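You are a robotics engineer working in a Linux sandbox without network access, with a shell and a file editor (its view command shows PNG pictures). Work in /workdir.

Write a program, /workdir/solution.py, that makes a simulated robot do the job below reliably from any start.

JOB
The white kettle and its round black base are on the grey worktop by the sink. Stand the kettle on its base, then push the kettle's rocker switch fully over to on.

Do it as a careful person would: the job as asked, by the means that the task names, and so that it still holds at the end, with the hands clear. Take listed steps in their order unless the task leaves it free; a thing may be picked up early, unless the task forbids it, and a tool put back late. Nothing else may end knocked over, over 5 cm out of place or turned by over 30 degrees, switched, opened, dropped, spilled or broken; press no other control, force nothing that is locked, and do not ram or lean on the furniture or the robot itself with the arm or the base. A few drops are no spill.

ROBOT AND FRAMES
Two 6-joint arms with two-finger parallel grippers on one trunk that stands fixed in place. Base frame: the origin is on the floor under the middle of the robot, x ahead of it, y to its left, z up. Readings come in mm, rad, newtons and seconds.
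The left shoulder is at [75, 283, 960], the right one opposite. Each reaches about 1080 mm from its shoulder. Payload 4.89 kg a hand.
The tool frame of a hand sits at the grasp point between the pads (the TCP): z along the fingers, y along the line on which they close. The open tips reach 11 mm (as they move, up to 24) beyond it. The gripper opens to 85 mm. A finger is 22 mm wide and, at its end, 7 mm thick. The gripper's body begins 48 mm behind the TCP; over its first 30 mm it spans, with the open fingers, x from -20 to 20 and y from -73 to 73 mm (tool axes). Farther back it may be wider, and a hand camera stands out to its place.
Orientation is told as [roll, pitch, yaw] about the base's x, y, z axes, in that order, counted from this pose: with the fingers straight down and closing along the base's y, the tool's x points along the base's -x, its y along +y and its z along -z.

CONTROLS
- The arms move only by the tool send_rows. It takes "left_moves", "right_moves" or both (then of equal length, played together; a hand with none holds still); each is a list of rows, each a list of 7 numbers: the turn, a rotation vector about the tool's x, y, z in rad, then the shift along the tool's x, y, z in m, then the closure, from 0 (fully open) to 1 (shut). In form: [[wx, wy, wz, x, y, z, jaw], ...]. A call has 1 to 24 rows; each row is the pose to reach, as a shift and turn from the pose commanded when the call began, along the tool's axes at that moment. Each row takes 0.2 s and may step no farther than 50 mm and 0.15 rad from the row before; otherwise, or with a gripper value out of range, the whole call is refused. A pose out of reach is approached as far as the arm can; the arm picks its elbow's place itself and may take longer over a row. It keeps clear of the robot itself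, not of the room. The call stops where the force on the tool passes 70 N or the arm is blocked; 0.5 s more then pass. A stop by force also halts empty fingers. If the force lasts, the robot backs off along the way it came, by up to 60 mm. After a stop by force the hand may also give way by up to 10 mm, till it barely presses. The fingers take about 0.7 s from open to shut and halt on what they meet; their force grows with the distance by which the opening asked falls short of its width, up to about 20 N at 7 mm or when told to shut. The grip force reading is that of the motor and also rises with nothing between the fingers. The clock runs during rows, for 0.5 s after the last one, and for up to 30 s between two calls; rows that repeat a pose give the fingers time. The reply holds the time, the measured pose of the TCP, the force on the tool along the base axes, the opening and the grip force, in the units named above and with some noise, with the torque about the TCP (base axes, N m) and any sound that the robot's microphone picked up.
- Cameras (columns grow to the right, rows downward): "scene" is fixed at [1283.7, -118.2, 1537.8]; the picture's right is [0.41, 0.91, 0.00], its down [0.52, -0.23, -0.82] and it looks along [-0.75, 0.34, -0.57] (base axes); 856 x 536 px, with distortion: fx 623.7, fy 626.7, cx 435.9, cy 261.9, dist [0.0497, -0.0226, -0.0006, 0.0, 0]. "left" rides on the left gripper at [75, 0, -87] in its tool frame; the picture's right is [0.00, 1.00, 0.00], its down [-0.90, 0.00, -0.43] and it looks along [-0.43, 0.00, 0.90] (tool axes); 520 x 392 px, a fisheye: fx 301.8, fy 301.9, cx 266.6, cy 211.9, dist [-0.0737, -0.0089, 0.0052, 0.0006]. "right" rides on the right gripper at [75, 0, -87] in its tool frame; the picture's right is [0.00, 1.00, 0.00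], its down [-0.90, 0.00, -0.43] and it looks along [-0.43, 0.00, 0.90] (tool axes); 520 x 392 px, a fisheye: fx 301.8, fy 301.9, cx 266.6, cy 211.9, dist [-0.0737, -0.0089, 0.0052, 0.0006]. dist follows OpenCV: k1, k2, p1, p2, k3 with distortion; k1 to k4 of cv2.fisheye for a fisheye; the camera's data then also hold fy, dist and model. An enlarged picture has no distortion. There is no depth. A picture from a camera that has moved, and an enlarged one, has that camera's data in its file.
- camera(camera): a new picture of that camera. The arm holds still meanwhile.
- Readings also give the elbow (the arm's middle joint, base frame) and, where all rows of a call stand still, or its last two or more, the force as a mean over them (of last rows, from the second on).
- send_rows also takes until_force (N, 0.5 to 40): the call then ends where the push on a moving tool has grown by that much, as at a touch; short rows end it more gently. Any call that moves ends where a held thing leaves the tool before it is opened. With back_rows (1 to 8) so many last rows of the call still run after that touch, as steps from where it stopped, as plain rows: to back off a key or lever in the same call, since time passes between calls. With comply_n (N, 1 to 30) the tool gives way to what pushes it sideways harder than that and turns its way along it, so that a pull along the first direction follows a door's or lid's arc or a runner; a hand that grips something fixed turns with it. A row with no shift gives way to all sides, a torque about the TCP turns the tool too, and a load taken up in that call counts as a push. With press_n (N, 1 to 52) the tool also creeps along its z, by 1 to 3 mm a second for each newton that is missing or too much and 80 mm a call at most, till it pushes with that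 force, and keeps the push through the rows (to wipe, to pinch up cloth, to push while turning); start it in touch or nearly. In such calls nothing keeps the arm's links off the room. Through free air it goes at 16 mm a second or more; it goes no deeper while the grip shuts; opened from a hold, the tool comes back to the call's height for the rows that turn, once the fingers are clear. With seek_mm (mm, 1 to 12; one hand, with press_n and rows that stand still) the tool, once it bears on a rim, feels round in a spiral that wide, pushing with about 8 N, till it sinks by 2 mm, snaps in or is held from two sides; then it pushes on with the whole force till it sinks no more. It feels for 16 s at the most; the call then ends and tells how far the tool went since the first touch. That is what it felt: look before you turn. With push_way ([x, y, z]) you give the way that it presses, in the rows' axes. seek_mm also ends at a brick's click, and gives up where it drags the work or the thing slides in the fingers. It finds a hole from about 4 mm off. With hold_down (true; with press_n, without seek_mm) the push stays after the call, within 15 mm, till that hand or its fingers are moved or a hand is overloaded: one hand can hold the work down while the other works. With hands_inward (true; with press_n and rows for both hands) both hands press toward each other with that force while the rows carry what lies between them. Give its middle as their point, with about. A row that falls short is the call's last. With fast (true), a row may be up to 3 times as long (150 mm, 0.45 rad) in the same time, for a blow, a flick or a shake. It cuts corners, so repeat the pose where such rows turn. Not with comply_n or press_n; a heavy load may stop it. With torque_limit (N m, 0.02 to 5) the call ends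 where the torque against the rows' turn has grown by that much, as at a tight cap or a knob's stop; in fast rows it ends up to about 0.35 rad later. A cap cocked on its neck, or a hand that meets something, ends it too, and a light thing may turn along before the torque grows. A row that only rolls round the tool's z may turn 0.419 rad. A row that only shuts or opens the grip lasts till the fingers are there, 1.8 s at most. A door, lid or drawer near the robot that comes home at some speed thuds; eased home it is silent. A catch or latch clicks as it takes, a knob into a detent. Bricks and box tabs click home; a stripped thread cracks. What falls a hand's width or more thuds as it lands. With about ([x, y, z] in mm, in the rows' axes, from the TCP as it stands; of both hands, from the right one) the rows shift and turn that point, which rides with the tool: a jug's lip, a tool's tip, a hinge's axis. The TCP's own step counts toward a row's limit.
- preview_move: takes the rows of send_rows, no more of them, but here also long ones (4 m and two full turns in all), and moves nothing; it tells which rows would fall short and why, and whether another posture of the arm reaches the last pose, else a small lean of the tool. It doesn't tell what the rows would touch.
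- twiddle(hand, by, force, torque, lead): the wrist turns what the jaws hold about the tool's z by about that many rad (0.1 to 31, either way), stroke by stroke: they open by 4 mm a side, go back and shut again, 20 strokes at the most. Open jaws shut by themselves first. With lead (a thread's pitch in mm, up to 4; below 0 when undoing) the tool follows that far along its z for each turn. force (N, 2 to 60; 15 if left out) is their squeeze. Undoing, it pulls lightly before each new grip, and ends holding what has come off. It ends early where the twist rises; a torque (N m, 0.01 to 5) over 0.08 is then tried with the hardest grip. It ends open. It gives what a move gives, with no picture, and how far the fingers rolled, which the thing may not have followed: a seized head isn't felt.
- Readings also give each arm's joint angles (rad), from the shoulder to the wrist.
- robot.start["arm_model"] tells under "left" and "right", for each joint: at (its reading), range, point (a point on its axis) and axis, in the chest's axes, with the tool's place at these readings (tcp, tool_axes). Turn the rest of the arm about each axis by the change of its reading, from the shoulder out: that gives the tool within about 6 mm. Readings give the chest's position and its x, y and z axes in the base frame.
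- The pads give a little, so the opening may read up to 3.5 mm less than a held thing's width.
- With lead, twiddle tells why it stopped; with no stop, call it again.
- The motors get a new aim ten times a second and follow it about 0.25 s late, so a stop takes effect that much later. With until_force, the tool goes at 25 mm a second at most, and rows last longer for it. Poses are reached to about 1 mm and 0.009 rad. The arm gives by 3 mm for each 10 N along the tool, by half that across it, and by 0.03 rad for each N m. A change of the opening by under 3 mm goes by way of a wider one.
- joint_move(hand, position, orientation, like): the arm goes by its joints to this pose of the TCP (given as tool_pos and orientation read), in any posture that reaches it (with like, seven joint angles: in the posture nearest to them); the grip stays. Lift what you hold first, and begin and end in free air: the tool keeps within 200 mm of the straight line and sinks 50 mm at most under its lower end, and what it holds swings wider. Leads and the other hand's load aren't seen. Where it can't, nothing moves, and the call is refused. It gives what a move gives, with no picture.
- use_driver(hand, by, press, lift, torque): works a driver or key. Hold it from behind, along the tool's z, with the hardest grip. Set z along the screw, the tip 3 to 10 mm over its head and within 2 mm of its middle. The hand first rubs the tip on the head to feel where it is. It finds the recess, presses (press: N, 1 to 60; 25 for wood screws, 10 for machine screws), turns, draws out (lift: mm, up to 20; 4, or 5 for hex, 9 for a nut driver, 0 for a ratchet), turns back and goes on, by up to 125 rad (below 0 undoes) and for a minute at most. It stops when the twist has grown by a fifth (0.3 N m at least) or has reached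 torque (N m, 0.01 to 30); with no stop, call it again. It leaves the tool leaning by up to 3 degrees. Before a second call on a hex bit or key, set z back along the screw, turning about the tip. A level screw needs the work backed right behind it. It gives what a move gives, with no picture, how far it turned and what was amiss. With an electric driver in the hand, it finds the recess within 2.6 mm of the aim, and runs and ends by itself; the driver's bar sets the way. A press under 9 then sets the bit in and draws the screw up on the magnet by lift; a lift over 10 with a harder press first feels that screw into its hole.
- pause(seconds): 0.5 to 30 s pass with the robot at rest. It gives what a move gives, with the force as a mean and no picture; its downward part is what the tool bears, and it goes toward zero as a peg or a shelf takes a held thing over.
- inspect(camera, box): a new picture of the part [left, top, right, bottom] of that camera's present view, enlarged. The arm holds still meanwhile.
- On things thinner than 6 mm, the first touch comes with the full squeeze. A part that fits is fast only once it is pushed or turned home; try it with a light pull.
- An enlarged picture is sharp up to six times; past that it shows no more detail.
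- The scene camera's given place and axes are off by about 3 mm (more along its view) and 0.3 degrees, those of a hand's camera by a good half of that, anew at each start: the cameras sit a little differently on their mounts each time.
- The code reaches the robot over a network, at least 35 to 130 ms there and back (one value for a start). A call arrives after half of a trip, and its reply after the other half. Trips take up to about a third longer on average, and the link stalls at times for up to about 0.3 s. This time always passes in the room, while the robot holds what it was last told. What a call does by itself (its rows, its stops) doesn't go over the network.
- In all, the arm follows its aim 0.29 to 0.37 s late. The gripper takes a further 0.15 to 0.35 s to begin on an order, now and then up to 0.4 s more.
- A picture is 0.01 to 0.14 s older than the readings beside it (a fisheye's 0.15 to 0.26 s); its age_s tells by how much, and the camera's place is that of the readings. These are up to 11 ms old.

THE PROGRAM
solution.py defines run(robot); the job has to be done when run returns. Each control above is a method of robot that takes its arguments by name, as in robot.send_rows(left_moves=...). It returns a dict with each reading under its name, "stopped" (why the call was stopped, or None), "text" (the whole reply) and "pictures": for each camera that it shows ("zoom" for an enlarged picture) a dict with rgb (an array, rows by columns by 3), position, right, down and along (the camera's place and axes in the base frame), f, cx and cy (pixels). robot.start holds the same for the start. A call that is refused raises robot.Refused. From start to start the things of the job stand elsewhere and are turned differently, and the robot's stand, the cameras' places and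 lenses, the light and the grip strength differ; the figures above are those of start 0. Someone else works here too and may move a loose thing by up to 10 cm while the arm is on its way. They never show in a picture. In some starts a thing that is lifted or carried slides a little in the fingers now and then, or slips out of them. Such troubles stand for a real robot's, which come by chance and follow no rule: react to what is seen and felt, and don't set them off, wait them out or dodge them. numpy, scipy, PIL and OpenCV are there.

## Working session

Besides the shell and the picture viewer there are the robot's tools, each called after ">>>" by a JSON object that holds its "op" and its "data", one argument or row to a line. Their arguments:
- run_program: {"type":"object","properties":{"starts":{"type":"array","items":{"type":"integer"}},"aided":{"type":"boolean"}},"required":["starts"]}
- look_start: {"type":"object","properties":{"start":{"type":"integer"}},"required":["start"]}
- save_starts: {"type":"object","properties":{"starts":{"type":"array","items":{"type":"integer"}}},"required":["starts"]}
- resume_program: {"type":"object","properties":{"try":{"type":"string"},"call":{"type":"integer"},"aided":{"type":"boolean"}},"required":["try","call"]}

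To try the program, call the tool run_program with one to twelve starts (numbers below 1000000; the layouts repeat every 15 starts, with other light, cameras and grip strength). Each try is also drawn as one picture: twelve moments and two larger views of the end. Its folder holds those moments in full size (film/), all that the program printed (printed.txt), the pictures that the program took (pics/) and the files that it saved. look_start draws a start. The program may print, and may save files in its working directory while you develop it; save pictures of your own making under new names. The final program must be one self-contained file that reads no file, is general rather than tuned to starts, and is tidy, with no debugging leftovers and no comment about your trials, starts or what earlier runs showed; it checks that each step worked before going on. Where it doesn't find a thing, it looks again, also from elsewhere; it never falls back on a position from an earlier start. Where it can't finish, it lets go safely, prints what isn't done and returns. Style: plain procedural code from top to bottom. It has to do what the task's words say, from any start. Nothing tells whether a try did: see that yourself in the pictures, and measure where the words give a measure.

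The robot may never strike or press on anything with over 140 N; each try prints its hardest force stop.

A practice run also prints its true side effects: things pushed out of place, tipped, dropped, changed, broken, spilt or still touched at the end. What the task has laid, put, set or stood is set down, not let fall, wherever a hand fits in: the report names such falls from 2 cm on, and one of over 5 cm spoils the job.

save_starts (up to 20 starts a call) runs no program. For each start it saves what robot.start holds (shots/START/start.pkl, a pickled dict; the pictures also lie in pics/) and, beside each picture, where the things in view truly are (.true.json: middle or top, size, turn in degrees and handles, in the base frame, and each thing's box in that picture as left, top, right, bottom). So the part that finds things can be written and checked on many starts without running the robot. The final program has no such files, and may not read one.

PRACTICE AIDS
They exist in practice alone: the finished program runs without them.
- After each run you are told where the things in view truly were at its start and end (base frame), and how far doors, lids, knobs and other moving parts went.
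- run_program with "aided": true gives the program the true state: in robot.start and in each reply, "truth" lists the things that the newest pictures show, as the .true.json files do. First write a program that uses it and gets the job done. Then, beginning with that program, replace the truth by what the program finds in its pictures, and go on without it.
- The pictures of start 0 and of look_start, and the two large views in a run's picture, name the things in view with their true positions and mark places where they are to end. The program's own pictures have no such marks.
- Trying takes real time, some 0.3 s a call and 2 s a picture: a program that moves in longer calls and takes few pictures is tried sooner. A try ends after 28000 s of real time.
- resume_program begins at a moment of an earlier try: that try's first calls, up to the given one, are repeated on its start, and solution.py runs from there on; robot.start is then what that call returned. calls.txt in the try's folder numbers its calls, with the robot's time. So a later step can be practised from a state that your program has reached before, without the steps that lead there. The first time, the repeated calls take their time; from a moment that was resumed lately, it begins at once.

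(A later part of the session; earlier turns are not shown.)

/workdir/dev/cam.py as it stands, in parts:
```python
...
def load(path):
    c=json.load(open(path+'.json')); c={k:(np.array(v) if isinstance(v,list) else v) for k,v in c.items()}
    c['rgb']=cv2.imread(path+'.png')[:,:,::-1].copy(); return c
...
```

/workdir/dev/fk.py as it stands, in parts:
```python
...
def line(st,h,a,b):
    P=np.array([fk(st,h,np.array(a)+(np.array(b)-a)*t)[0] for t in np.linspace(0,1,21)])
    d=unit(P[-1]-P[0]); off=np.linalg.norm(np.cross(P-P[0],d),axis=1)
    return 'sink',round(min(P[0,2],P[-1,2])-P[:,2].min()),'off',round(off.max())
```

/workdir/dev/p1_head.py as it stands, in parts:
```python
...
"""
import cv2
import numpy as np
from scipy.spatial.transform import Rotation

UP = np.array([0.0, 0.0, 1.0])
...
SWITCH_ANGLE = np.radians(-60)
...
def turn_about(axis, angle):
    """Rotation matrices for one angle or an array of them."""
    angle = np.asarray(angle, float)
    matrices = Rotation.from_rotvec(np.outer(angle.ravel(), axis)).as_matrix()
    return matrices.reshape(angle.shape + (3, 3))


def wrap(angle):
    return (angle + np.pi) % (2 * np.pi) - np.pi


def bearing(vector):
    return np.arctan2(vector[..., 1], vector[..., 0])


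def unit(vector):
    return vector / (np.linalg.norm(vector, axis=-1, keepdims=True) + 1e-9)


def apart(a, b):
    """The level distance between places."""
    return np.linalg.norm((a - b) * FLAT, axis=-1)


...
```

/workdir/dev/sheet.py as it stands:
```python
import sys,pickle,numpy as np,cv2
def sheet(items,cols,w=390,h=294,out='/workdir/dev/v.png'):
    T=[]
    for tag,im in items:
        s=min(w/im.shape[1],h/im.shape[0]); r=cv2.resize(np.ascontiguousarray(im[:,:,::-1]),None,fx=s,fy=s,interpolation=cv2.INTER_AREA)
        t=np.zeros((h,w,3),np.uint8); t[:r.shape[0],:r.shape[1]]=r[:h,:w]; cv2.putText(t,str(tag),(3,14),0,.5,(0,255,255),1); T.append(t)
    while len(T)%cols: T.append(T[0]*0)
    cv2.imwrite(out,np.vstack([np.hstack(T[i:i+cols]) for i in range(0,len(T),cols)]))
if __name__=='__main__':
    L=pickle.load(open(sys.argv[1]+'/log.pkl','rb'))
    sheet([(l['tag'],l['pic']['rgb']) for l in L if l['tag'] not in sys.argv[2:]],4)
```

>>> {"op": "resume_program", "data": {
  "try": "018_start19",
  "call": 12
}}

```text
start 19: the program ran to its end; ended at 13 s after 2 calls; force stops 0; side effects: none; picture: runs/019_start19/film.png
truly, at the start (base frame, mm): kettle middle [761.0, 206.0, 1008.0], turned -62.0 degrees; kettle base top [940.0, 330.0, 927.0], turned -135.0 degrees; kettle switch middle [687.0, 139.0, 932.0], turned to -0.0 degrees (shut 0.0, open 14.0); dish soap pump middle [655.0, 604.0, 1101.0], slid to -0.0 (shut 0.0, open 12.0); dish soap bottle middle [663.0, 607.0, 996.0], turned -20.0 degrees; kettle lid middle [748.0, 231.0, 1109.0], turned to -0.0 degrees (shut 0.0, open 82.0); spray bottle trigger middle [908.0, 642.0, 1135.0], turned to -0.0 degrees (shut 0.0, open 20.0); sponge middle [778.0, 707.0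, 926.0]; spray bottle middle [918.0, 607.0, 1045.0], turned -75.0 degrees
truly, at the end (base frame, mm): kettle middle [761.0, 206.0, 1008.0], turned -62.0 degrees; kettle base top [940.0, 330.0, 927.0], turned -135.0 degrees; kettle switch middle [687.0, 139.0, 932.0], turned to -0.0 degrees (shut 0.0, open 14.0); kettle lid middle [748.0, 231.0, 1109.0], turned to -0.0 degrees (shut 0.0, open 82.0); dish soap pump middle [655.0, 604.0, 1101.0], slid to -0.0 (shut 0.0, open 12.0); spray bottle trigger middle [908.0, 642.0, 1135.0], turned to -0.0 degrees (shut 0.0, open 20.0); dish soap bottle middle [663.0, 607.0, 996.0], turned -20.0 degrees; kettle base middle [940.0, 330.0, 921.0], turned -45.0 degrees; spray bottle middle [918.0, 607.0, 1045.0], turned -75.0 degrees
truly, parts that move: kettle switch turns from 0 (shut) to 14 (open) degrees: -0 at the start, -0 to -0 on the way, -0 at the end; dish soap pump slides from 0 (shut) to 12 (open) mm: -0 at the start, -0 to -0 on the way, -0 at the end; kettle lid turns from 0 (shut) to 82 (open) degrees: -0 at the start, -0 to -0 on the way, -0 at the end; spray bottle trigger turns from 0 (shut) to 20 (open) degrees: -0 at the start, -0 to -0 on the way, -0 at the end
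['stopped', 'text', 'time_s', 'left_tool_pos', 'left_orientation', 'left_ft_force', 'left_mean force', 'left_wrist_torque', 'left_finger_gap', 'left_finger_force', 'left_joint angles', 'left_elbow', 'right_tool_pos', 'right_orientation', 'right_ft_force', 'right_mean force', 'right_wrist_torque', 'right_finger_gap', 'right_finger_force', 'right_joint angles', 'right_elbow', "left joints allow a turn about the tool's z of", 'chest position', 'chest axes', 'pictures', 'arm_model']
REFUSED it found no way there; nothing moved
REFUSED it found no way there; nothing moved
```

>>> {"op": "save_starts", "data": {
  "starts": [35,36,37,38,39,40,41,42,43,44,45,46,47,48,49,50,51,52,53,54]
}}

```text
shots/35: start.pkl, pics/000_scene.true.json, pics/000_right.true.json, pics/000_left.true.json
shots/36: start.pkl, pics/000_scene.true.json, pics/000_right.true.json, pics/000_left.true.json
shots/37: start.pkl, pics/000_scene.true.json, pics/000_right.true.json, pics/000_left.true.json
shots/38: start.pkl, pics/000_scene.true.json, pics/000_right.true.json, pics/000_left.true.json
shots/39: start.pkl, pics/000_scene.true.json, pics/000_right.true.json, pics/000_left.true.json
shots/40: start.pkl, pics/000_scene.true.json, pics/000_right.true.json, pics/000_left.true.json
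shots/41: start.pkl, pics/000_scene.true.json, pics/000_right.true.json, pics/000_left.true.json
shots/42: start.pkl, pics/000_scene.true.json, pics/000_right.true.json, pics/000_left.true.json
shots/43: start.pkl, pics/000_scene.true.json, pics/000_right.true.json, pics/000_left.true.json
shots/44: start.pkl, pics/000_scene.true.json, pics/000_right.true.json, pics/000_left.true.json
shots/45: start.pkl, pics/000_scene.true.json, pics/000_right.true.json, pics/000_left.true.json
shots/46: start.pkl, pics/000_scene.true.json, pics/000_right.true.json, pics/000_left.true.json
shots/47: start.pkl, pics/000_scene.true.json, pics/000_right.true.json, pics/000_left.true.json
shots/48: start.pkl, pics/000_scene.true.json, pics/000_right.true.json, pics/000_left.true.json
shots/49: start.pkl, pics/000_scene.true.json, pics/000_right.true.json, pics/000_left.true.json
shots/50: start.pkl, pics/000_scene.true.json, pics/000_right.true.json, pics/000_left.true.json
shots/51: start.pkl, pics/000_scene.true.json, pics/000_right.true.json, pics/000_left.true.json
shots/52: start.pkl, pics/000_scene.true.json, pics/000_right.true.json, pics/000_left.true.json
shots/53: start.pkl, pics/000_scene.true.json, pics/000_right.true.json, pics/000_left.true.json
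shots/54: start.pkl, pics/000_scene.true.json, pics/000_right.true.json, pics/000_left.true.json
```

>>> {"op": "save_starts", "data": {
  "starts": [55,56,57,58,59,60,61,62,63,64,65,66,67,68,69,70,71,72,73,74]
}}

```text
shots/55: start.pkl, pics/000_scene.true.json, pics/000_right.true.json, pics/000_left.true.json
shots/56: start.pkl, pics/000_scene.true.json, pics/000_right.true.json, pics/000_left.true.json
shots/57: start.pkl, pics/000_scene.true.json, pics/000_right.true.json, pics/000_left.true.json
shots/58: start.pkl, pics/000_scene.true.json, pics/000_right.true.json, pics/000_left.true.json
shots/59: start.pkl, pics/000_scene.true.json, pics/000_right.true.json, pics/000_left.true.json
shots/60: start.pkl, pics/000_scene.true.json, pics/000_right.true.json, pics/000_left.true.json
shots/61: start.pkl, pics/000_scene.true.json, pics/000_right.true.json, pics/000_left.true.json
shots/62: start.pkl, pics/000_scene.true.json, pics/000_right.true.json, pics/000_left.true.json
shots/63: start.pkl, pics/000_scene.true.json, pics/000_right.true.json, pics/000_left.true.json
shots/64: start.pkl, pics/000_scene.true.json, pics/000_right.true.json, pics/000_left.true.json
shots/65: start.pkl, pics/000_scene.true.json, pics/000_right.true.json, pics/000_left.true.json
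shots/66: start.pkl, pics/000_scene.true.json, pics/000_right.true.json, pics/000_left.true.json
shots/67: start.pkl, pics/000_scene.true.json, pics/000_right.true.json, pics/000_left.true.json
shots/68: start.pkl, pics/000_scene.true.json, pics/000_right.true.json, pics/000_left.true.json
shots/69: start.pkl, pics/000_scene.true.json, pics/000_right.true.json, pics/000_left.true.json
shots/70: start.pkl, pics/000_scene.true.json, pics/000_right.true.json, pics/000_left.true.json
shots/71: start.pkl, pics/000_scene.true.json, pics/000_right.true.json, pics/000_left.true.json
shots/72: start.pkl, pics/000_scene.true.json, pics/000_right.true.json, pics/000_left.true.json
shots/73: start.pkl, pics/000_scene.true.json, pics/000_right.true.json, pics/000_left.true.json
shots/74: start.pkl, pics/000_scene.true.json, pics/000_right.true.json, pics/000_left.true.json
```

```bash
cd /workdir; python3 - <<'E'
import sys; sys.path.insert(0,'dev')
from sheet import *
sheet([(i,pickle.load(open(f'shots/{i}/start.pkl','rb'))['pictures']['scene']['rgb']) for i in range(15,45)],5,w=312,h=196)
E
```

```text
(no output)
```

View /workdir/dev/v.png

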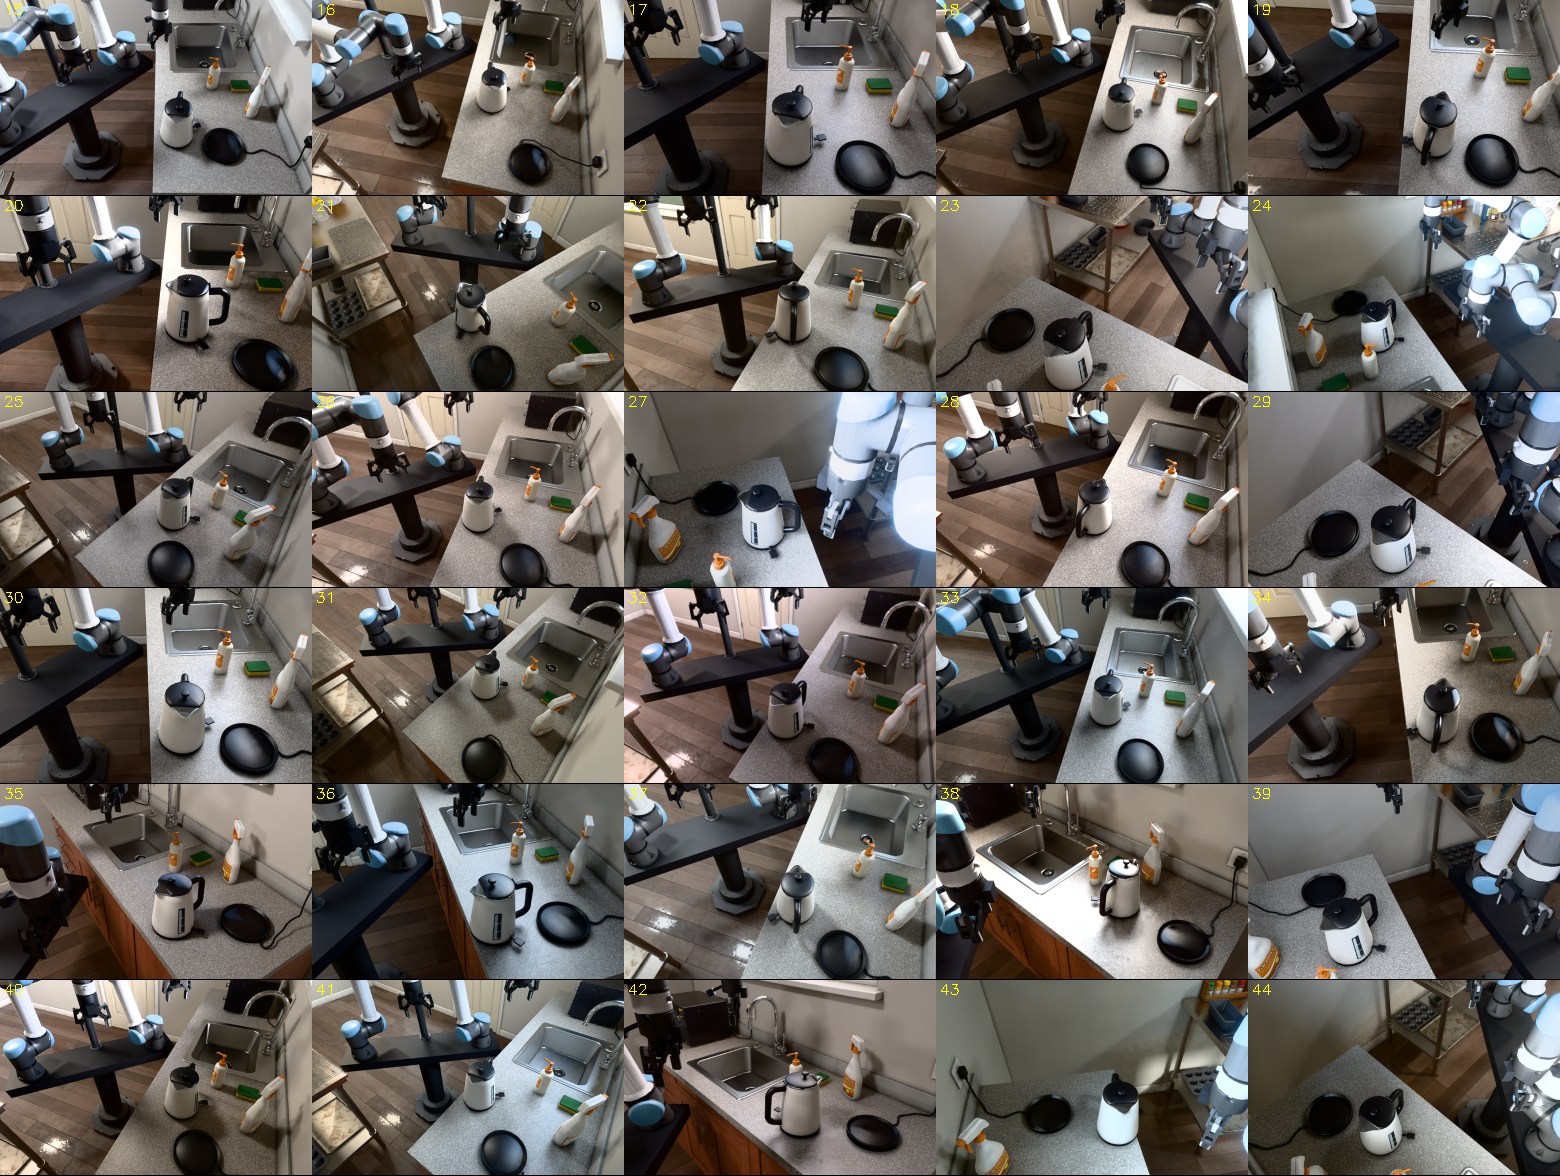

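```bash
cd /workdir; cat > dev/p2_sight.py <<'E'
# ---------------------------------------------------------------- pictures

def prepared(picture):
    """A picture with its camera's data as arrays, and its grey tones with the fingers blanked out."""
    picture = {name: np.array(value, float) if isinstance(value, (list, tuple)) else value
               for name, value in picture.items()}
    grey = picture["rgb"].astype(np.float32).mean(2)
    picture["grey"] = cv2.GaussianBlur(grey, (0, 0), 0.8)
    picture["light"] = cv2.GaussianBlur(grey, (0, 0), 8) + 8
    if picture.get("model") == "fisheye":
        rows, columns = np.indices(grey.shape)
        across = np.abs(columns - picture["cx"]) / picture["f"]
        down = (rows - picture["cy"]) / picture["f"]
        fingers = (across > 0.29) & (down > 0.13 + 0.7 * np.maximum(across - 0.42, 0))
        picture["grey"][fingers | (np.hypot(across, down) > 0.98) | (down > 0.55)] = np.nan
    return picture


def take_picture(robot, camera):
    return prepared(robot.camera(camera=camera)["pictures"][camera])


def project(picture, points):
    """Rows and columns of the pixels that show points of the base frame; far outside if none does."""
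    ray = points - picture["position"]
    x, y, z = ray @ picture["right"], ray @ picture["down"], ray @ picture["along"]
    off_axis = np.hypot(x, y) + 1e-9
    angle = np.arctan2(off_axis, z)
    if picture.get("model") == "fisheye":
        scale = angle * np.polyval([*picture["dist"][::-1], 1], angle ** 2) / off_axis
        x, y, in_view = x * scale, y * scale, angle < 1.2
    else:
        k1, k2, p1, p2, k3 = picture.get("dist", np.zeros(5))
        x, y, in_view = x / np.maximum(z, 1), y / np.maximum(z, 1), angle < 0.85
        r2 = x * x + y * y
        scale = np.polyval([k3, k2, k1, 1], r2)
        x, y = (x * scale + 2 * p1 * x * y + p2 * (r2 + 2 * x * x),
                y * scale + 2 * p2 * x * y + p1 * (r2 + 2 * y * y))
    pixels = [picture["cy"] + picture.get("fy", picture["f"]) * y, picture["cx"] + picture["f"] * x]
    return np.where(in_view, pixels, -100.0)


def sample(picture, layer, points):
    return map_coordinates(picture[layer], project(picture, points), order=1, cval=np.nan)


# ---------------------------------------------------------------- outlines
# A stroke is a row of points along an edge, each with the edge's direction and a thickness to add.
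# Seen along that direction, the picture is dark on the left and bright on the right.

def stroke(corners, thickness=0.0, spacing=10.0):
    corners = np.array(corners, float)
    run = np.concatenate([[0], np.cumsum(np.linalg.norm(np.diff(corners, axis=0), axis=1))])
    marks = np.linspace(0, run[-1], int(run[-1] / spacing) + 2)
    ends = np.stack([np.interp(marks, run, values) for values in corners.T], 1)
    middles = (ends[1:] + ends[:-1]) / 2
    return np.column_stack([middles, unit(np.diff(ends, axis=0)), np.full(len(middles), thickness)])


def around(radius, degrees, height):
    angle = np.radians(degrees)
    return np.stack(np.broadcast_arrays(radius * np.cos(angle), radius * np.sin(angle), height), -1)


def arc(radius, height, first, last, thickness=0.0):
    return stroke(around(radius, np.linspace(first, last, 60), height), thickness, spacing=12.0)


def wall_radius(height):
    return M['w0'] + M['w1'] * (height - 100) / 100 + M['w2'] * ((height - 100) / 100) ** 2


M = dict(w0=71., w1=-9.4, w2=0., fr=78., fz=11., br=76., lr=63., lz=195., lfr=63., lfz=200., ht=11.3,
         h0z=177.5, h1x=96., h1z=180., h2x=113., h2z=174., h3x=121., h3z=158., h4x=126.5, h4z=70., h5x=123., h5z=54., h6x=110., h6z=44., h7z=37.,
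         p0=98., p1=121., pw=10., pz=22., pt=4., ga=-105., gw=7., g0=35., g1=130., Br=90., Bz=0., Bfr=88., Bfz=22.)
def build():
    global HANDLE, PADDLE, KETTLE_RINGS, KETTLE_PARTS, BASE_RINGS
    HANDLE = [(70, 0, M['h0z']), *[(M[f'h{i}x'], 0, M[f'h{i}z']) for i in range(1, 7)], (84, 0, M['h7z'])]
    PADDLE = np.array([(M['p0'], -M['pw'], M['pz']), (M['p1'], -M['pw'], M['pz']), (M['p1'], M['pw'], M['pz']), (M['p0'], M['pw'], M['pz'])]) @ turn_about(UP, SWITCH_ANGLE).T
    KETTLE_RINGS = [arc(M['fr'], M['fz'], 65, -65), arc(M['br'], 0, -60, 60), arc(M['lr'], M['lz'], -80, 80), arc(M['lfr'], M['lfz'], 100, 260)]
    g = np.array([M['g0'], M['g1']])
    KETTLE_PARTS = [np.vstack([stroke(HANDLE, M['ht']), stroke(HANDLE[::-1], M['ht']), stroke(PADDLE, M['pt'], 6.0),
                    stroke(around(wall_radius(g) + 2, M['ga'] + M['gw'], g), spacing=14), stroke(around(wall_radius(g) + 2, M['ga'] - M['gw'], g)[::-1], spacing=14)])]
    BASE_RINGS = [arc(M['Br'], M['Bz'], -80, 80), arc(M['Bfr'], M['Bfz'], 100, 260)]
build()


def behind_kettle(picture, points, foot):
    """Whether the body of a kettle on that foot stands between the camera and the points."""
    reach = np.array([8, 20, 40, 70, 100, 140, 180, 230, 280.0])[:, None]
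    ray = (points - foot)[..., None, :] + reach * unit(picture["position"] - points)[..., None, :]
    height = ray[..., 2]
    return ((height > 0) & (height < 203) & (apart(ray, 0) < wall_radius(height))).any(-1)


def contrast(picture, line, places, yaws, width, hiding=None):
    """For each pose and point of a stroke, how well the picture shows that edge: -1 to 1, or NaN."""
    turn = np.swapaxes(turn_about(UP, yaws), -1, -2)
    points = places[:, None] + line[..., :3] @ turn
    outward = unit(np.cross(line[..., 3:6] @ turn, picture["position"] - points))
    edge = points + line[..., 6:] * outward
    step = sample(picture, "grey", edge + width * outward) - sample(picture, "grey", edge - width * outward)
    values = np.tanh(1.3 * step / sample(picture, "light", edge))
    if hiding is not None:
        values[behind_kettle(picture, edge, hiding)] = np.nan
    return values


def round_match(picture, poses, width):
    """Contrasts along the kettle's foot, lid and flanks, which look the same from all sides."""
    feet = poses[:, :3]
    facing = bearing(picture["position"] - feet)
    values = [contrast(picture, ring, feet, facing, width) for ring in KETTLE_RINGS]
    heights = np.linspace(25, 185, 12)
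    flank = np.column_stack([around(wall_radius(heights), 0, heights), np.outer(heights * 0 + 1, [-0.09, 0, 1, 0])])
    cone = M['w0'] + M['w1'] * (picture["position"][2] - feet[:, 2] - 100) / 100
    grazing = np.arccos(np.clip(cone / apart(picture["position"], feet), -1, 1))
    for side in (1, -1):
        edge = contrast(picture, flank, feet, facing + side * grazing, width)
        values.append(edge * np.sign(np.nansum(edge, 1, keepdims=True)))
    return np.hstack(values)


def parts_match(picture, poses, width):
    """Contrasts along the kettle's handle, switch and water gauge."""
    return contrast(picture, KETTLE_PARTS[0], poses[:, :3], poses[:, 3], width, poses[:, None, :3])


def kettle_match(picture, poses, width):
    return np.hstack([round_match(picture, poses, width), parts_match(picture, poses, width)])


def base_match(picture, poses, width, hiding=None):
    facing = bearing(picture["position"] - poses[:, :3])
    return np.hstack([contrast(picture, ring, poses[:, :3], facing, width, hiding) for ring in BASE_RINGS])


def climb(match, pose, steps, width):
    """The best pose (x, y, z, yaw) near this one, by ever finer steps."""
    moves = np.stack(np.meshgrid(*[[0, -step, step] if step else [0] for step in steps]), -1).reshape(-1, 4)
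    scale = 1.0
    for _ in range(60):
        best = np.nansum(match(pose + scale * moves, width), 1).argmax()
        pose = pose + scale * moves[best]
        if best == 0:
            scale /= 2
            if scale < 0.1:
                break
    return pose


def likely_places(match, middle, reach, count=4):
    """The best few places within reach of the middle for something round, as poses."""
    offsets = np.arange(-reach, reach + 1, 8.0)
    grid = np.stack(np.meshgrid(middle[0] + offsets, middle[1] + offsets, middle[2], 0), -1).reshape(-1, 4)
    scores = np.concatenate([np.nansum(match(rows, 5.0), 1) for rows in np.array_split(grid, len(grid) // 2000 + 1)])
    places = []
    for _ in range(count):
        places.append(grid[scores.argmax()])
        scores[apart(grid[:, :3], places[-1][:3]) < 30] = -np.inf
    return places


def clearness(values):
    """The mean contrast along what can be seen of an outline; less if that is only a small part."""
    return np.nansum(values) / max(np.isfinite(values).sum(), 0.4 * values.size)


def find_kettle(picture, middle, reach, rise=0.0):
    fits = []
    for pose in likely_places(partial(round_match, picture), middle, reach):
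        pose = climb(partial(round_match, picture), pose, [4, 4, rise, 0], 3.0)
        poses = pose + np.outer(np.radians(np.arange(0, 360, 3)), [0, 0, 0, 1])
        pose = poses[np.nansum(parts_match(picture, poses, 5.0), 1).argmax()]
        pose = climb(partial(kettle_match, picture), pose, [2, 2, rise, 0.03], 3.0)
        fits.append((np.nansum(kettle_match(picture, pose[None], 3.0)), pose))
    pose = max(fits, key=lambda fit: fit[0])[1]
    pose = climb(partial(kettle_match, picture), pose, [1, 1, rise / 2, 0.01], 1.5)
    return {"foot": pose[:3], "yaw": wrap(pose[3]), "round": clearness(round_match(picture, pose[None], 3.0)),
            "parts": clearness(parts_match(picture, pose[None], 3.0)), "fits": sorted([round(f[0]) for f in fits])[::-1]}


def find_base(picture, middle, reach, hiding=None):
    match = partial(base_match, picture, hiding=hiding)
    fits = [climb(match, pose, [4, 4, 0, 0], 3.0) for pose in likely_places(match, middle, reach)]
    scores = np.nansum(match(np.array(fits), 3.0), 1)
    pose = climb(match, fits[scores.argmax()], [1, 1, 0, 0], 1.5)
    return pose[:3], clearness(match(pose[None], 3.0)), np.sort(scores)[::-1].round()


E
sed -i 's/^import cv2$/from functools import partial\n\nimport cv2/; s/^from scipy.spatial.transform/from scipy.ndimage import map_coordinates\nfrom scipy.spatial.transform/' dev/p1_head.py
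cat > dev/ev.py <<'E'
import pickle,json,glob,time,sys,numpy as np
for f in ('p1_head','p2_sight'): exec(open(f'/workdir/dev/{f}.py').read())
def kt(T):
    k=T['kettle']; a=np.radians(k['yaw']); C=np.array(k['centre'],float)-31.5*np.array([np.cos(a),np.sin(a),0]); C[2]=k['foot_top_z'][0]
    return C,a
def bt(T):
    b=T['kettle base']; B=np.array(b.get('top',b.get('centre')),float); B[2]=910; return B
def scenes(rng=range(75)):
    for i in rng:
        f=glob.glob(f'/workdir/shots/{i}/**/*scene*.true.json',recursive=True)[0]
        T=json.load(open(f)); T=T['things'] if isinstance(T,dict) else T
        yield dict(name=f'shot{i}',tag='scene',pic=pickle.load(open(f'/workdir/shots/{i}/start.pkl','rb'))['pictures']['scene'],truth={t['name']:t for t in T})
def logs(tags,pattern='01[78]_*'):
    for d in sorted(glob.glob('/workdir/runs/'+pattern)):
        for n,l in enumerate(pickle.load(open(d+'/log.pkl','rb'))):
            if l['tag'] in tags and not ('018_start19' in d and 4<n<14): l['name']=d.split('/')[-1]+f':{n}'; yield l
def overlay(pic,C,a,B=None,s=2):
    im=cv2.resize(np.ascontiguousarray(pic['rgb']),None,fx=s,fy=s,interpolation=cv2.INTER_CUBIC); im=(255*(im/255.)**.7).astype(np.uint8)
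    def draw(line,place,yaw,col,hid=None):
        t=turn_about(UP,yaw).T; P=place+line[:,:3]@t; o=unit(np.cross(line[:,3:6]@t,pic['position']-P)); e=P+line[:,6:]*o
        if hid is not None: e=e[~behind_kettle(pic,e,hid)]
        for v,u in project(pic,e).T: cv2.circle(im,(int((u+.5)*s),int((v+.5)*s)),1,col,-1)
    f=bearing(pic['position']-C)
    for r in KETTLE_RINGS: draw(r,C,f,(255,0,0))
    draw(KETTLE_PARTS[0],C,a,(0,255,0),C)
    if B is not None:
        for r in BASE_RINGS: draw(r,B,bearing(pic['position']-B),(0,200,255),C)
    return im
E
python3 - <<'E'
exec(open('/workdir/dev/ev.py').read())
sys.path.insert(0,'dev'); from sheet import sheet
items=[]
for l in logs(('far','toplook','look','switch','zoomk','zoomb'),'018_start17'):
    p=prepared(l['pic']); C,a=kt(l['truth']); items.append((l['tag'],overlay(p,C,a,bt(l['truth']))))
sheet(items,2,w=780,h=520)
E
```

```text
(no output)
```

View /workdir/dev/v.png

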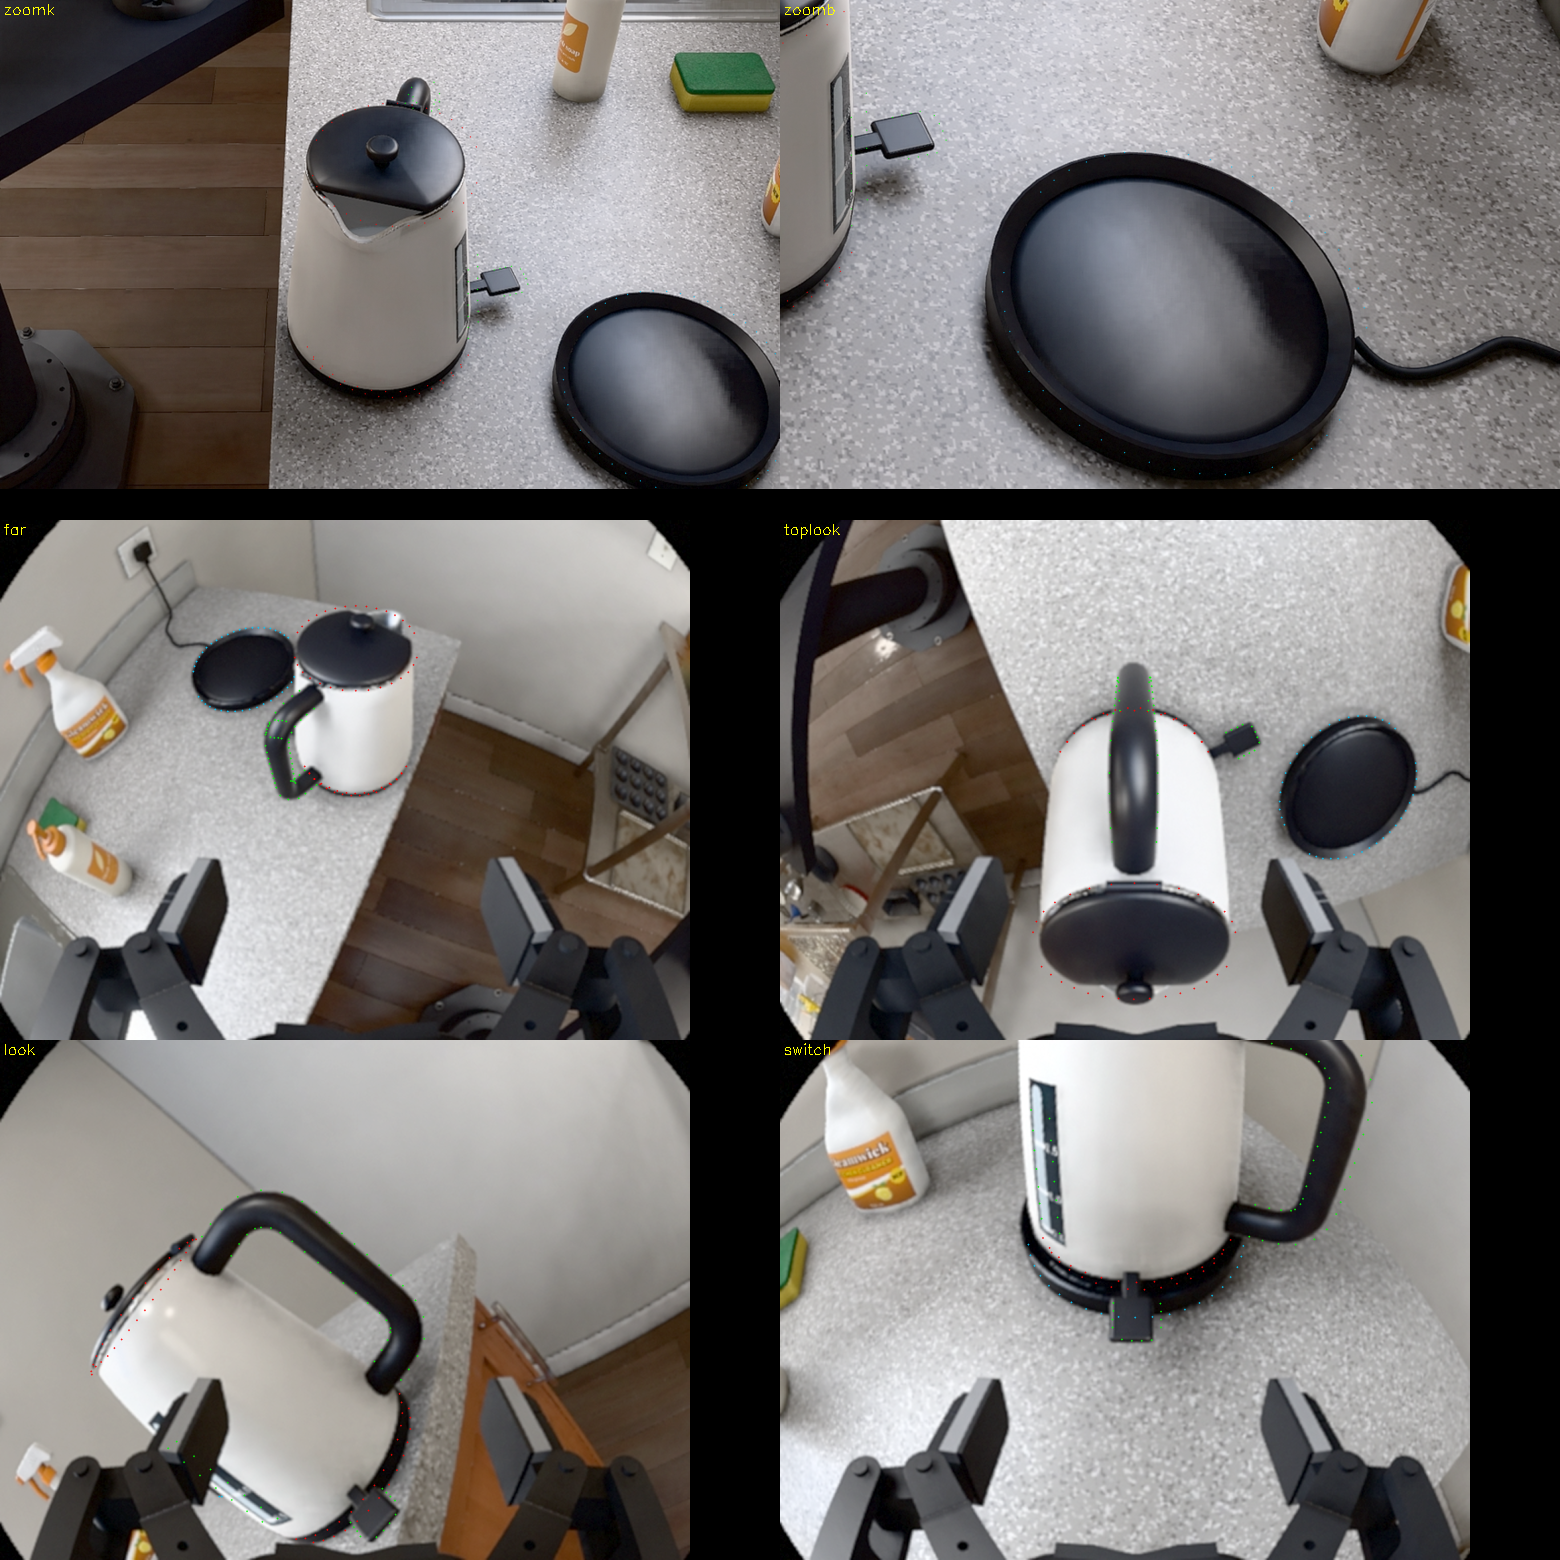

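```bash
cd /workdir; ls; ls dev; cat dev/p1_head.py; cat dev/p2_sight.py
```

```text
dev
pics
runs
shots
solution.py
start0
aided_main.py
cam.py
dl.py
e_common.py
e_full.py
e_mug.py
e_ref.py
e_swivel.py
ev.py
fk.py
kin.py
lib0.py
m0.png
m1.png
m2.png
m3.png
old
p1_head.py
p2_sight.py
p3_arm.py
p3b_arm.py
p4_plan.py
sheet.py
t1.py
t2.py
v.png
"""Stand the kettle on its base, then push its rocker switch over to on.

The kettle is too heavy to hang level from a pinch. The open jaws are therefore put round the
upright of its handle from the side and canted until they lock on it under the kettle's own weight.
Where the handle points the wrong way for that, the kettle is first swivelled on the worktop.

Lengths are in mm and angles in rad unless a name says degrees. The kettle's own frame has its
origin in the middle of the foot, x toward the handle and z up.
"""
from functools import partial

import cv2
import numpy as np
from scipy.ndimage import map_coordinates
from scipy.spatial.transform import Rotation

UP = np.array([0.0, 0.0, 1.0])
FLAT = np.array([1.0, 1.0, 0.0])
TOOL_DOWN = np.diag([-1.0, 1.0, -1.0])

WORKTOP_HEIGHT = 910.0
TRAVEL_HEIGHT = 360.0       # over the worktop, clear of all that stands on it
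SEAT_HEIGHT = 16.0          # the kettle's foot over the worktop when it stands on its base
CARRY_HEIGHT = 41.0         # the foot over the worktop while carried, clear of the base's rim
BASE_RADIUS, BASE_HEIGHT = 90.0, 22.0

HOLD_POINT = np.array([124.0, 0.0, 109.0])      # on the handle's upright
PINCH_POINT = np.array([104.0, 0.0, 172.0])     # on the handle's upper corner
LOOSE_CANT, TIGHT_CANT = 45.0, 59.0             # degrees
SWITCH_ANGLE = np.radians(-60)
SWITCH_PAD = np.array([112.0, 0.0, 26.0])

OPEN, SHUT = 0.0, 1.0


# ---------------------------------------------------------------- geometry

def turn_about(axis, angle):
    """Rotation matrices for one angle or an array of them."""
    angle = np.asarray(angle, float)
    matrices = Rotation.from_rotvec(np.outer(angle.ravel(), axis)).as_matrix()
    return matrices.reshape(angle.shape + (3, 3))


def wrap(angle):
    return (angle + np.pi) % (2 * np.pi) - np.pi


def bearing(vector):
    return np.arctan2(vector[..., 1], vector[..., 0])


def unit(vector):
    return vector / (np.linalg.norm(vector, axis=-1, keepdims=True) + 1e-9)


def apart(a, b):
    """The level distance between places."""
    return np.linalg.norm((a - b) * FLAT, axis=-1)


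def aimed(heading, down, roll=0.0):
    """Tool axes from angles in degrees. Without roll the hand's camera is on top."""
    return Rotation.from_euler("ZYZ", [heading, 90 + down, 180 + roll], degrees=True).as_matrix()


def placed(foot, yaw, positions, rotations):
    """Tool poses given in the kettle's frame, brought into the base frame."""
    turn = turn_about(UP, yaw)
    return foot + (turn @ positions[..., None])[..., 0], turn @ rotations


# ---------------------------------------------------------------- pictures

def prepared(picture):
    """A picture with its camera's data as arrays, and its grey tones with the fingers blanked out."""
    picture = {name: np.array(value, float) if isinstance(value, (list, tuple)) else value
               for name, value in picture.items()}
    grey = picture["rgb"].astype(np.float32).mean(2)
    picture["grey"] = cv2.GaussianBlur(grey, (0, 0), 0.8)
    picture["light"] = cv2.GaussianBlur(grey, (0, 0), 8) + 8
    if picture.get("model") == "fisheye":
        rows, columns = np.indices(grey.shape)
        across = np.abs(columns - picture["cx"]) / picture["f"]
        down = (rows - picture["cy"]) / picture["f"]
        fingers = (across > 0.29) & (down > 0.13 + 0.7 * np.maximum(across - 0.42, 0))
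        picture["grey"][fingers | (np.hypot(across, down) > 0.98) | (down > 0.55)] = np.nan
    return picture


def take_picture(robot, camera):
    return prepared(robot.camera(camera=camera)["pictures"][camera])


def project(picture, points):
    """Rows and columns of the pixels that show points of the base frame; far outside if none does."""
    ray = points - picture["position"]
    x, y, z = ray @ picture["right"], ray @ picture["down"], ray @ picture["along"]
    off_axis = np.hypot(x, y) + 1e-9
    angle = np.arctan2(off_axis, z)
    if picture.get("model") == "fisheye":
        scale = angle * np.polyval([*picture["dist"][::-1], 1], angle ** 2) / off_axis
        x, y, in_view = x * scale, y * scale, angle < 1.2
    else:
        k1, k2, p1, p2, k3 = picture.get("dist", np.zeros(5))
        x, y, in_view = x / np.maximum(z, 1), y / np.maximum(z, 1), angle < 0.85
        r2 = x * x + y * y
        scale = np.polyval([k3, k2, k1, 1], r2)
        x, y = (x * scale + 2 * p1 * x * y + p2 * (r2 + 2 * x * x),
                y * scale + 2 * p2 * x * y + p1 * (r2 + 2 * y * y))
    pixels = [picture["cy"] + picture.get("fy", picture["f"]) * y, picture["cx"] + picture["f"] * x]
    return np.where(in_view, pixels, -100.0)


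def sample(picture, layer, points):
    return map_coordinates(picture[layer], project(picture, points), order=1, cval=np.nan)


# ---------------------------------------------------------------- outlines
# A stroke is a row of points along an edge, each with the edge's direction and a thickness to add.
# Seen along that direction, the picture is dark on the left and bright on the right.

def stroke(corners, thickness=0.0, spacing=10.0):
    corners = np.array(corners, float)
    run = np.concatenate([[0], np.cumsum(np.linalg.norm(np.diff(corners, axis=0), axis=1))])
    marks = np.linspace(0, run[-1], int(run[-1] / spacing) + 2)
    ends = np.stack([np.interp(marks, run, values) for values in corners.T], 1)
    middles = (ends[1:] + ends[:-1]) / 2
    return np.column_stack([middles, unit(np.diff(ends, axis=0)), np.full(len(middles), thickness)])


def around(radius, degrees, height):
    angle = np.radians(degrees)
    return np.stack(np.broadcast_arrays(radius * np.cos(angle), radius * np.sin(angle), height), -1)


def arc(radius, height, first, last, thickness=0.0):
    return stroke(around(radius, np.linspace(first, last, 60), height), thickness, spacing=12.0)


def wall_radius(height):
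    return M['w0'] + M['w1'] * (height - 100) / 100 + M['w2'] * ((height - 100) / 100) ** 2


M = dict(w0=71., w1=-9.4, w2=0., fr=78., fz=11., br=76., lr=63., lz=195., lfr=63., lfz=200., ht=11.3,
         h0z=177.5, h1x=96., h1z=180., h2x=113., h2z=174., h3x=121., h3z=158., h4x=126.5, h4z=70., h5x=123., h5z=54., h6x=110., h6z=44., h7z=37.,
         p0=98., p1=121., pw=10., pz=22., pt=4., ga=-105., gw=7., g0=35., g1=130., Br=90., Bz=0., Bfr=88., Bfz=22.)
def build():
    global HANDLE, PADDLE, KETTLE_RINGS, KETTLE_PARTS, BASE_RINGS
    HANDLE = [(70, 0, M['h0z']), *[(M[f'h{i}x'], 0, M[f'h{i}z']) for i in range(1, 7)], (84, 0, M['h7z'])]
    PADDLE = np.array([(M['p0'], -M['pw'], M['pz']), (M['p1'], -M['pw'], M['pz']), (M['p1'], M['pw'], M['pz']), (M['p0'], M['pw'], M['pz'])]) @ turn_about(UP, SWITCH_ANGLE).T
    KETTLE_RINGS = [arc(M['fr'], M['fz'], 65, -65), arc(M['br'], 0, -60, 60), arc(M['lr'], M['lz'], -80, 80), arc(M['lfr'], M['lfz'], 100, 260)]
    g = np.array([M['g0'], M['g1']])
    KETTLE_PARTS = [np.vstack([stroke(HANDLE, M['ht']), stroke(HANDLE[::-1], M['ht']), stroke(PADDLE, M['pt'], 6.0),
                    stroke(around(wall_radius(g) + 2, M['ga'] + M['gw'], g), spacing=14), stroke(around(wall_radius(g) + 2, M['ga'] - M['gw'], g)[::-1], spacing=14)])]
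    BASE_RINGS = [arc(M['Br'], M['Bz'], -80, 80), arc(M['Bfr'], M['Bfz'], 100, 260)]
build()


def behind_kettle(picture, points, foot):
    """Whether the body of a kettle on that foot stands between the camera and the points."""
    reach = np.array([8, 20, 40, 70, 100, 140, 180, 230, 280.0])[:, None]
    ray = (points - foot)[..., None, :] + reach * unit(picture["position"] - points)[..., None, :]
    height = ray[..., 2]
    return ((height > 0) & (height < 203) & (apart(ray, 0) < wall_radius(height))).any(-1)


def contrast(picture, line, places, yaws, width, hiding=None):
    """For each pose and point of a stroke, how well the picture shows that edge: -1 to 1, or NaN."""
    turn = np.swapaxes(turn_about(UP, yaws), -1, -2)
    points = places[:, None] + line[..., :3] @ turn
    outward = unit(np.cross(line[..., 3:6] @ turn, picture["position"] - points))
    edge = points + line[..., 6:] * outward
    step = sample(picture, "grey", edge + width * outward) - sample(picture, "grey", edge - width * outward)
    values = np.tanh(1.3 * step / sample(picture, "light", edge))
    if hiding is not None:
        values[behind_kettle(picture, edge, hiding)] = np.nan
    return values


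def round_match(picture, poses, width):
    """Contrasts along the kettle's foot, lid and flanks, which look the same from all sides."""
    feet = poses[:, :3]
    facing = bearing(picture["position"] - feet)
    values = [contrast(picture, ring, feet, facing, width) for ring in KETTLE_RINGS]
    heights = np.linspace(25, 185, 12)
    flank = np.column_stack([around(wall_radius(heights), 0, heights), np.outer(heights * 0 + 1, [-0.09, 0, 1, 0])])
    cone = M['w0'] + M['w1'] * (picture["position"][2] - feet[:, 2] - 100) / 100
    grazing = np.arccos(np.clip(cone / apart(picture["position"], feet), -1, 1))
    for side in (1, -1):
        edge = contrast(picture, flank, feet, facing + side * grazing, width)
        values.append(edge * np.sign(np.nansum(edge, 1, keepdims=True)))
    return np.hstack(values)


def parts_match(picture, poses, width):
    """Contrasts along the kettle's handle, switch and water gauge."""
    return contrast(picture, KETTLE_PARTS[0], poses[:, :3], poses[:, 3], width, poses[:, None, :3])


def kettle_match(picture, poses, width):
    return np.hstack([round_match(picture, poses, width), parts_match(picture, poses, width)])


def base_match(picture, poses, width, hiding=None):
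    facing = bearing(picture["position"] - poses[:, :3])
    return np.hstack([contrast(picture, ring, poses[:, :3], facing, width, hiding) for ring in BASE_RINGS])


def climb(match, pose, steps, width):
    """The best pose (x, y, z, yaw) near this one, by ever finer steps."""
    moves = np.stack(np.meshgrid(*[[0, -step, step] if step else [0] for step in steps]), -1).reshape(-1, 4)
    scale = 1.0
    for _ in range(60):
        best = np.nansum(match(pose + scale * moves, width), 1).argmax()
        pose = pose + scale * moves[best]
        if best == 0:
            scale /= 2
            if scale < 0.1:
                break
    return pose


def likely_places(match, middle, reach, count=4):
    """The best few places within reach of the middle for something round, as poses."""
    offsets = np.arange(-reach, reach + 1, 8.0)
    grid = np.stack(np.meshgrid(middle[0] + offsets, middle[1] + offsets, middle[2], 0), -1).reshape(-1, 4)
    scores = np.concatenate([np.nansum(match(rows, 5.0), 1) for rows in np.array_split(grid, len(grid) // 2000 + 1)])
    places = []
    for _ in range(count):
        places.append(grid[scores.argmax()])
        scores[apart(grid[:, :3], places[-1][:3]) < 30] = -np.inf
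    return places


def clearness(values):
    """The mean contrast along what can be seen of an outline; less if that is only a small part."""
    return np.nansum(values) / max(np.isfinite(values).sum(), 0.4 * values.size)


def find_kettle(picture, middle, reach, rise=0.0):
    fits = []
    for pose in likely_places(partial(round_match, picture), middle, reach):
        pose = climb(partial(round_match, picture), pose, [4, 4, rise, 0], 3.0)
        poses = pose + np.outer(np.radians(np.arange(0, 360, 3)), [0, 0, 0, 1])
        pose = poses[np.nansum(parts_match(picture, poses, 5.0), 1).argmax()]
        pose = climb(partial(kettle_match, picture), pose, [2, 2, rise, 0.03], 3.0)
        fits.append((np.nansum(kettle_match(picture, pose[None], 3.0)), pose))
    pose = max(fits, key=lambda fit: fit[0])[1]
    pose = climb(partial(kettle_match, picture), pose, [1, 1, rise / 2, 0.01], 1.5)
    return {"foot": pose[:3], "yaw": wrap(pose[3]), "round": clearness(round_match(picture, pose[None], 3.0)),
            "parts": clearness(parts_match(picture, pose[None], 3.0)), "fits": sorted([round(f[0]) for f in fits])[::-1]}


def find_base(picture, middle, reach, hiding=None):
    match = partial(base_match, picture, hiding=hiding)
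    fits = [climb(match, pose, [4, 4, 0, 0], 3.0) for pose in likely_places(match, middle, reach)]
    scores = np.nansum(match(np.array(fits), 3.0), 1)
    pose = climb(match, fits[scores.argmax()], [1, 1, 0, 0], 1.5)
    return pose[:3], clearness(match(pose[None], 3.0)), np.sort(scores)[::-1].round()
```

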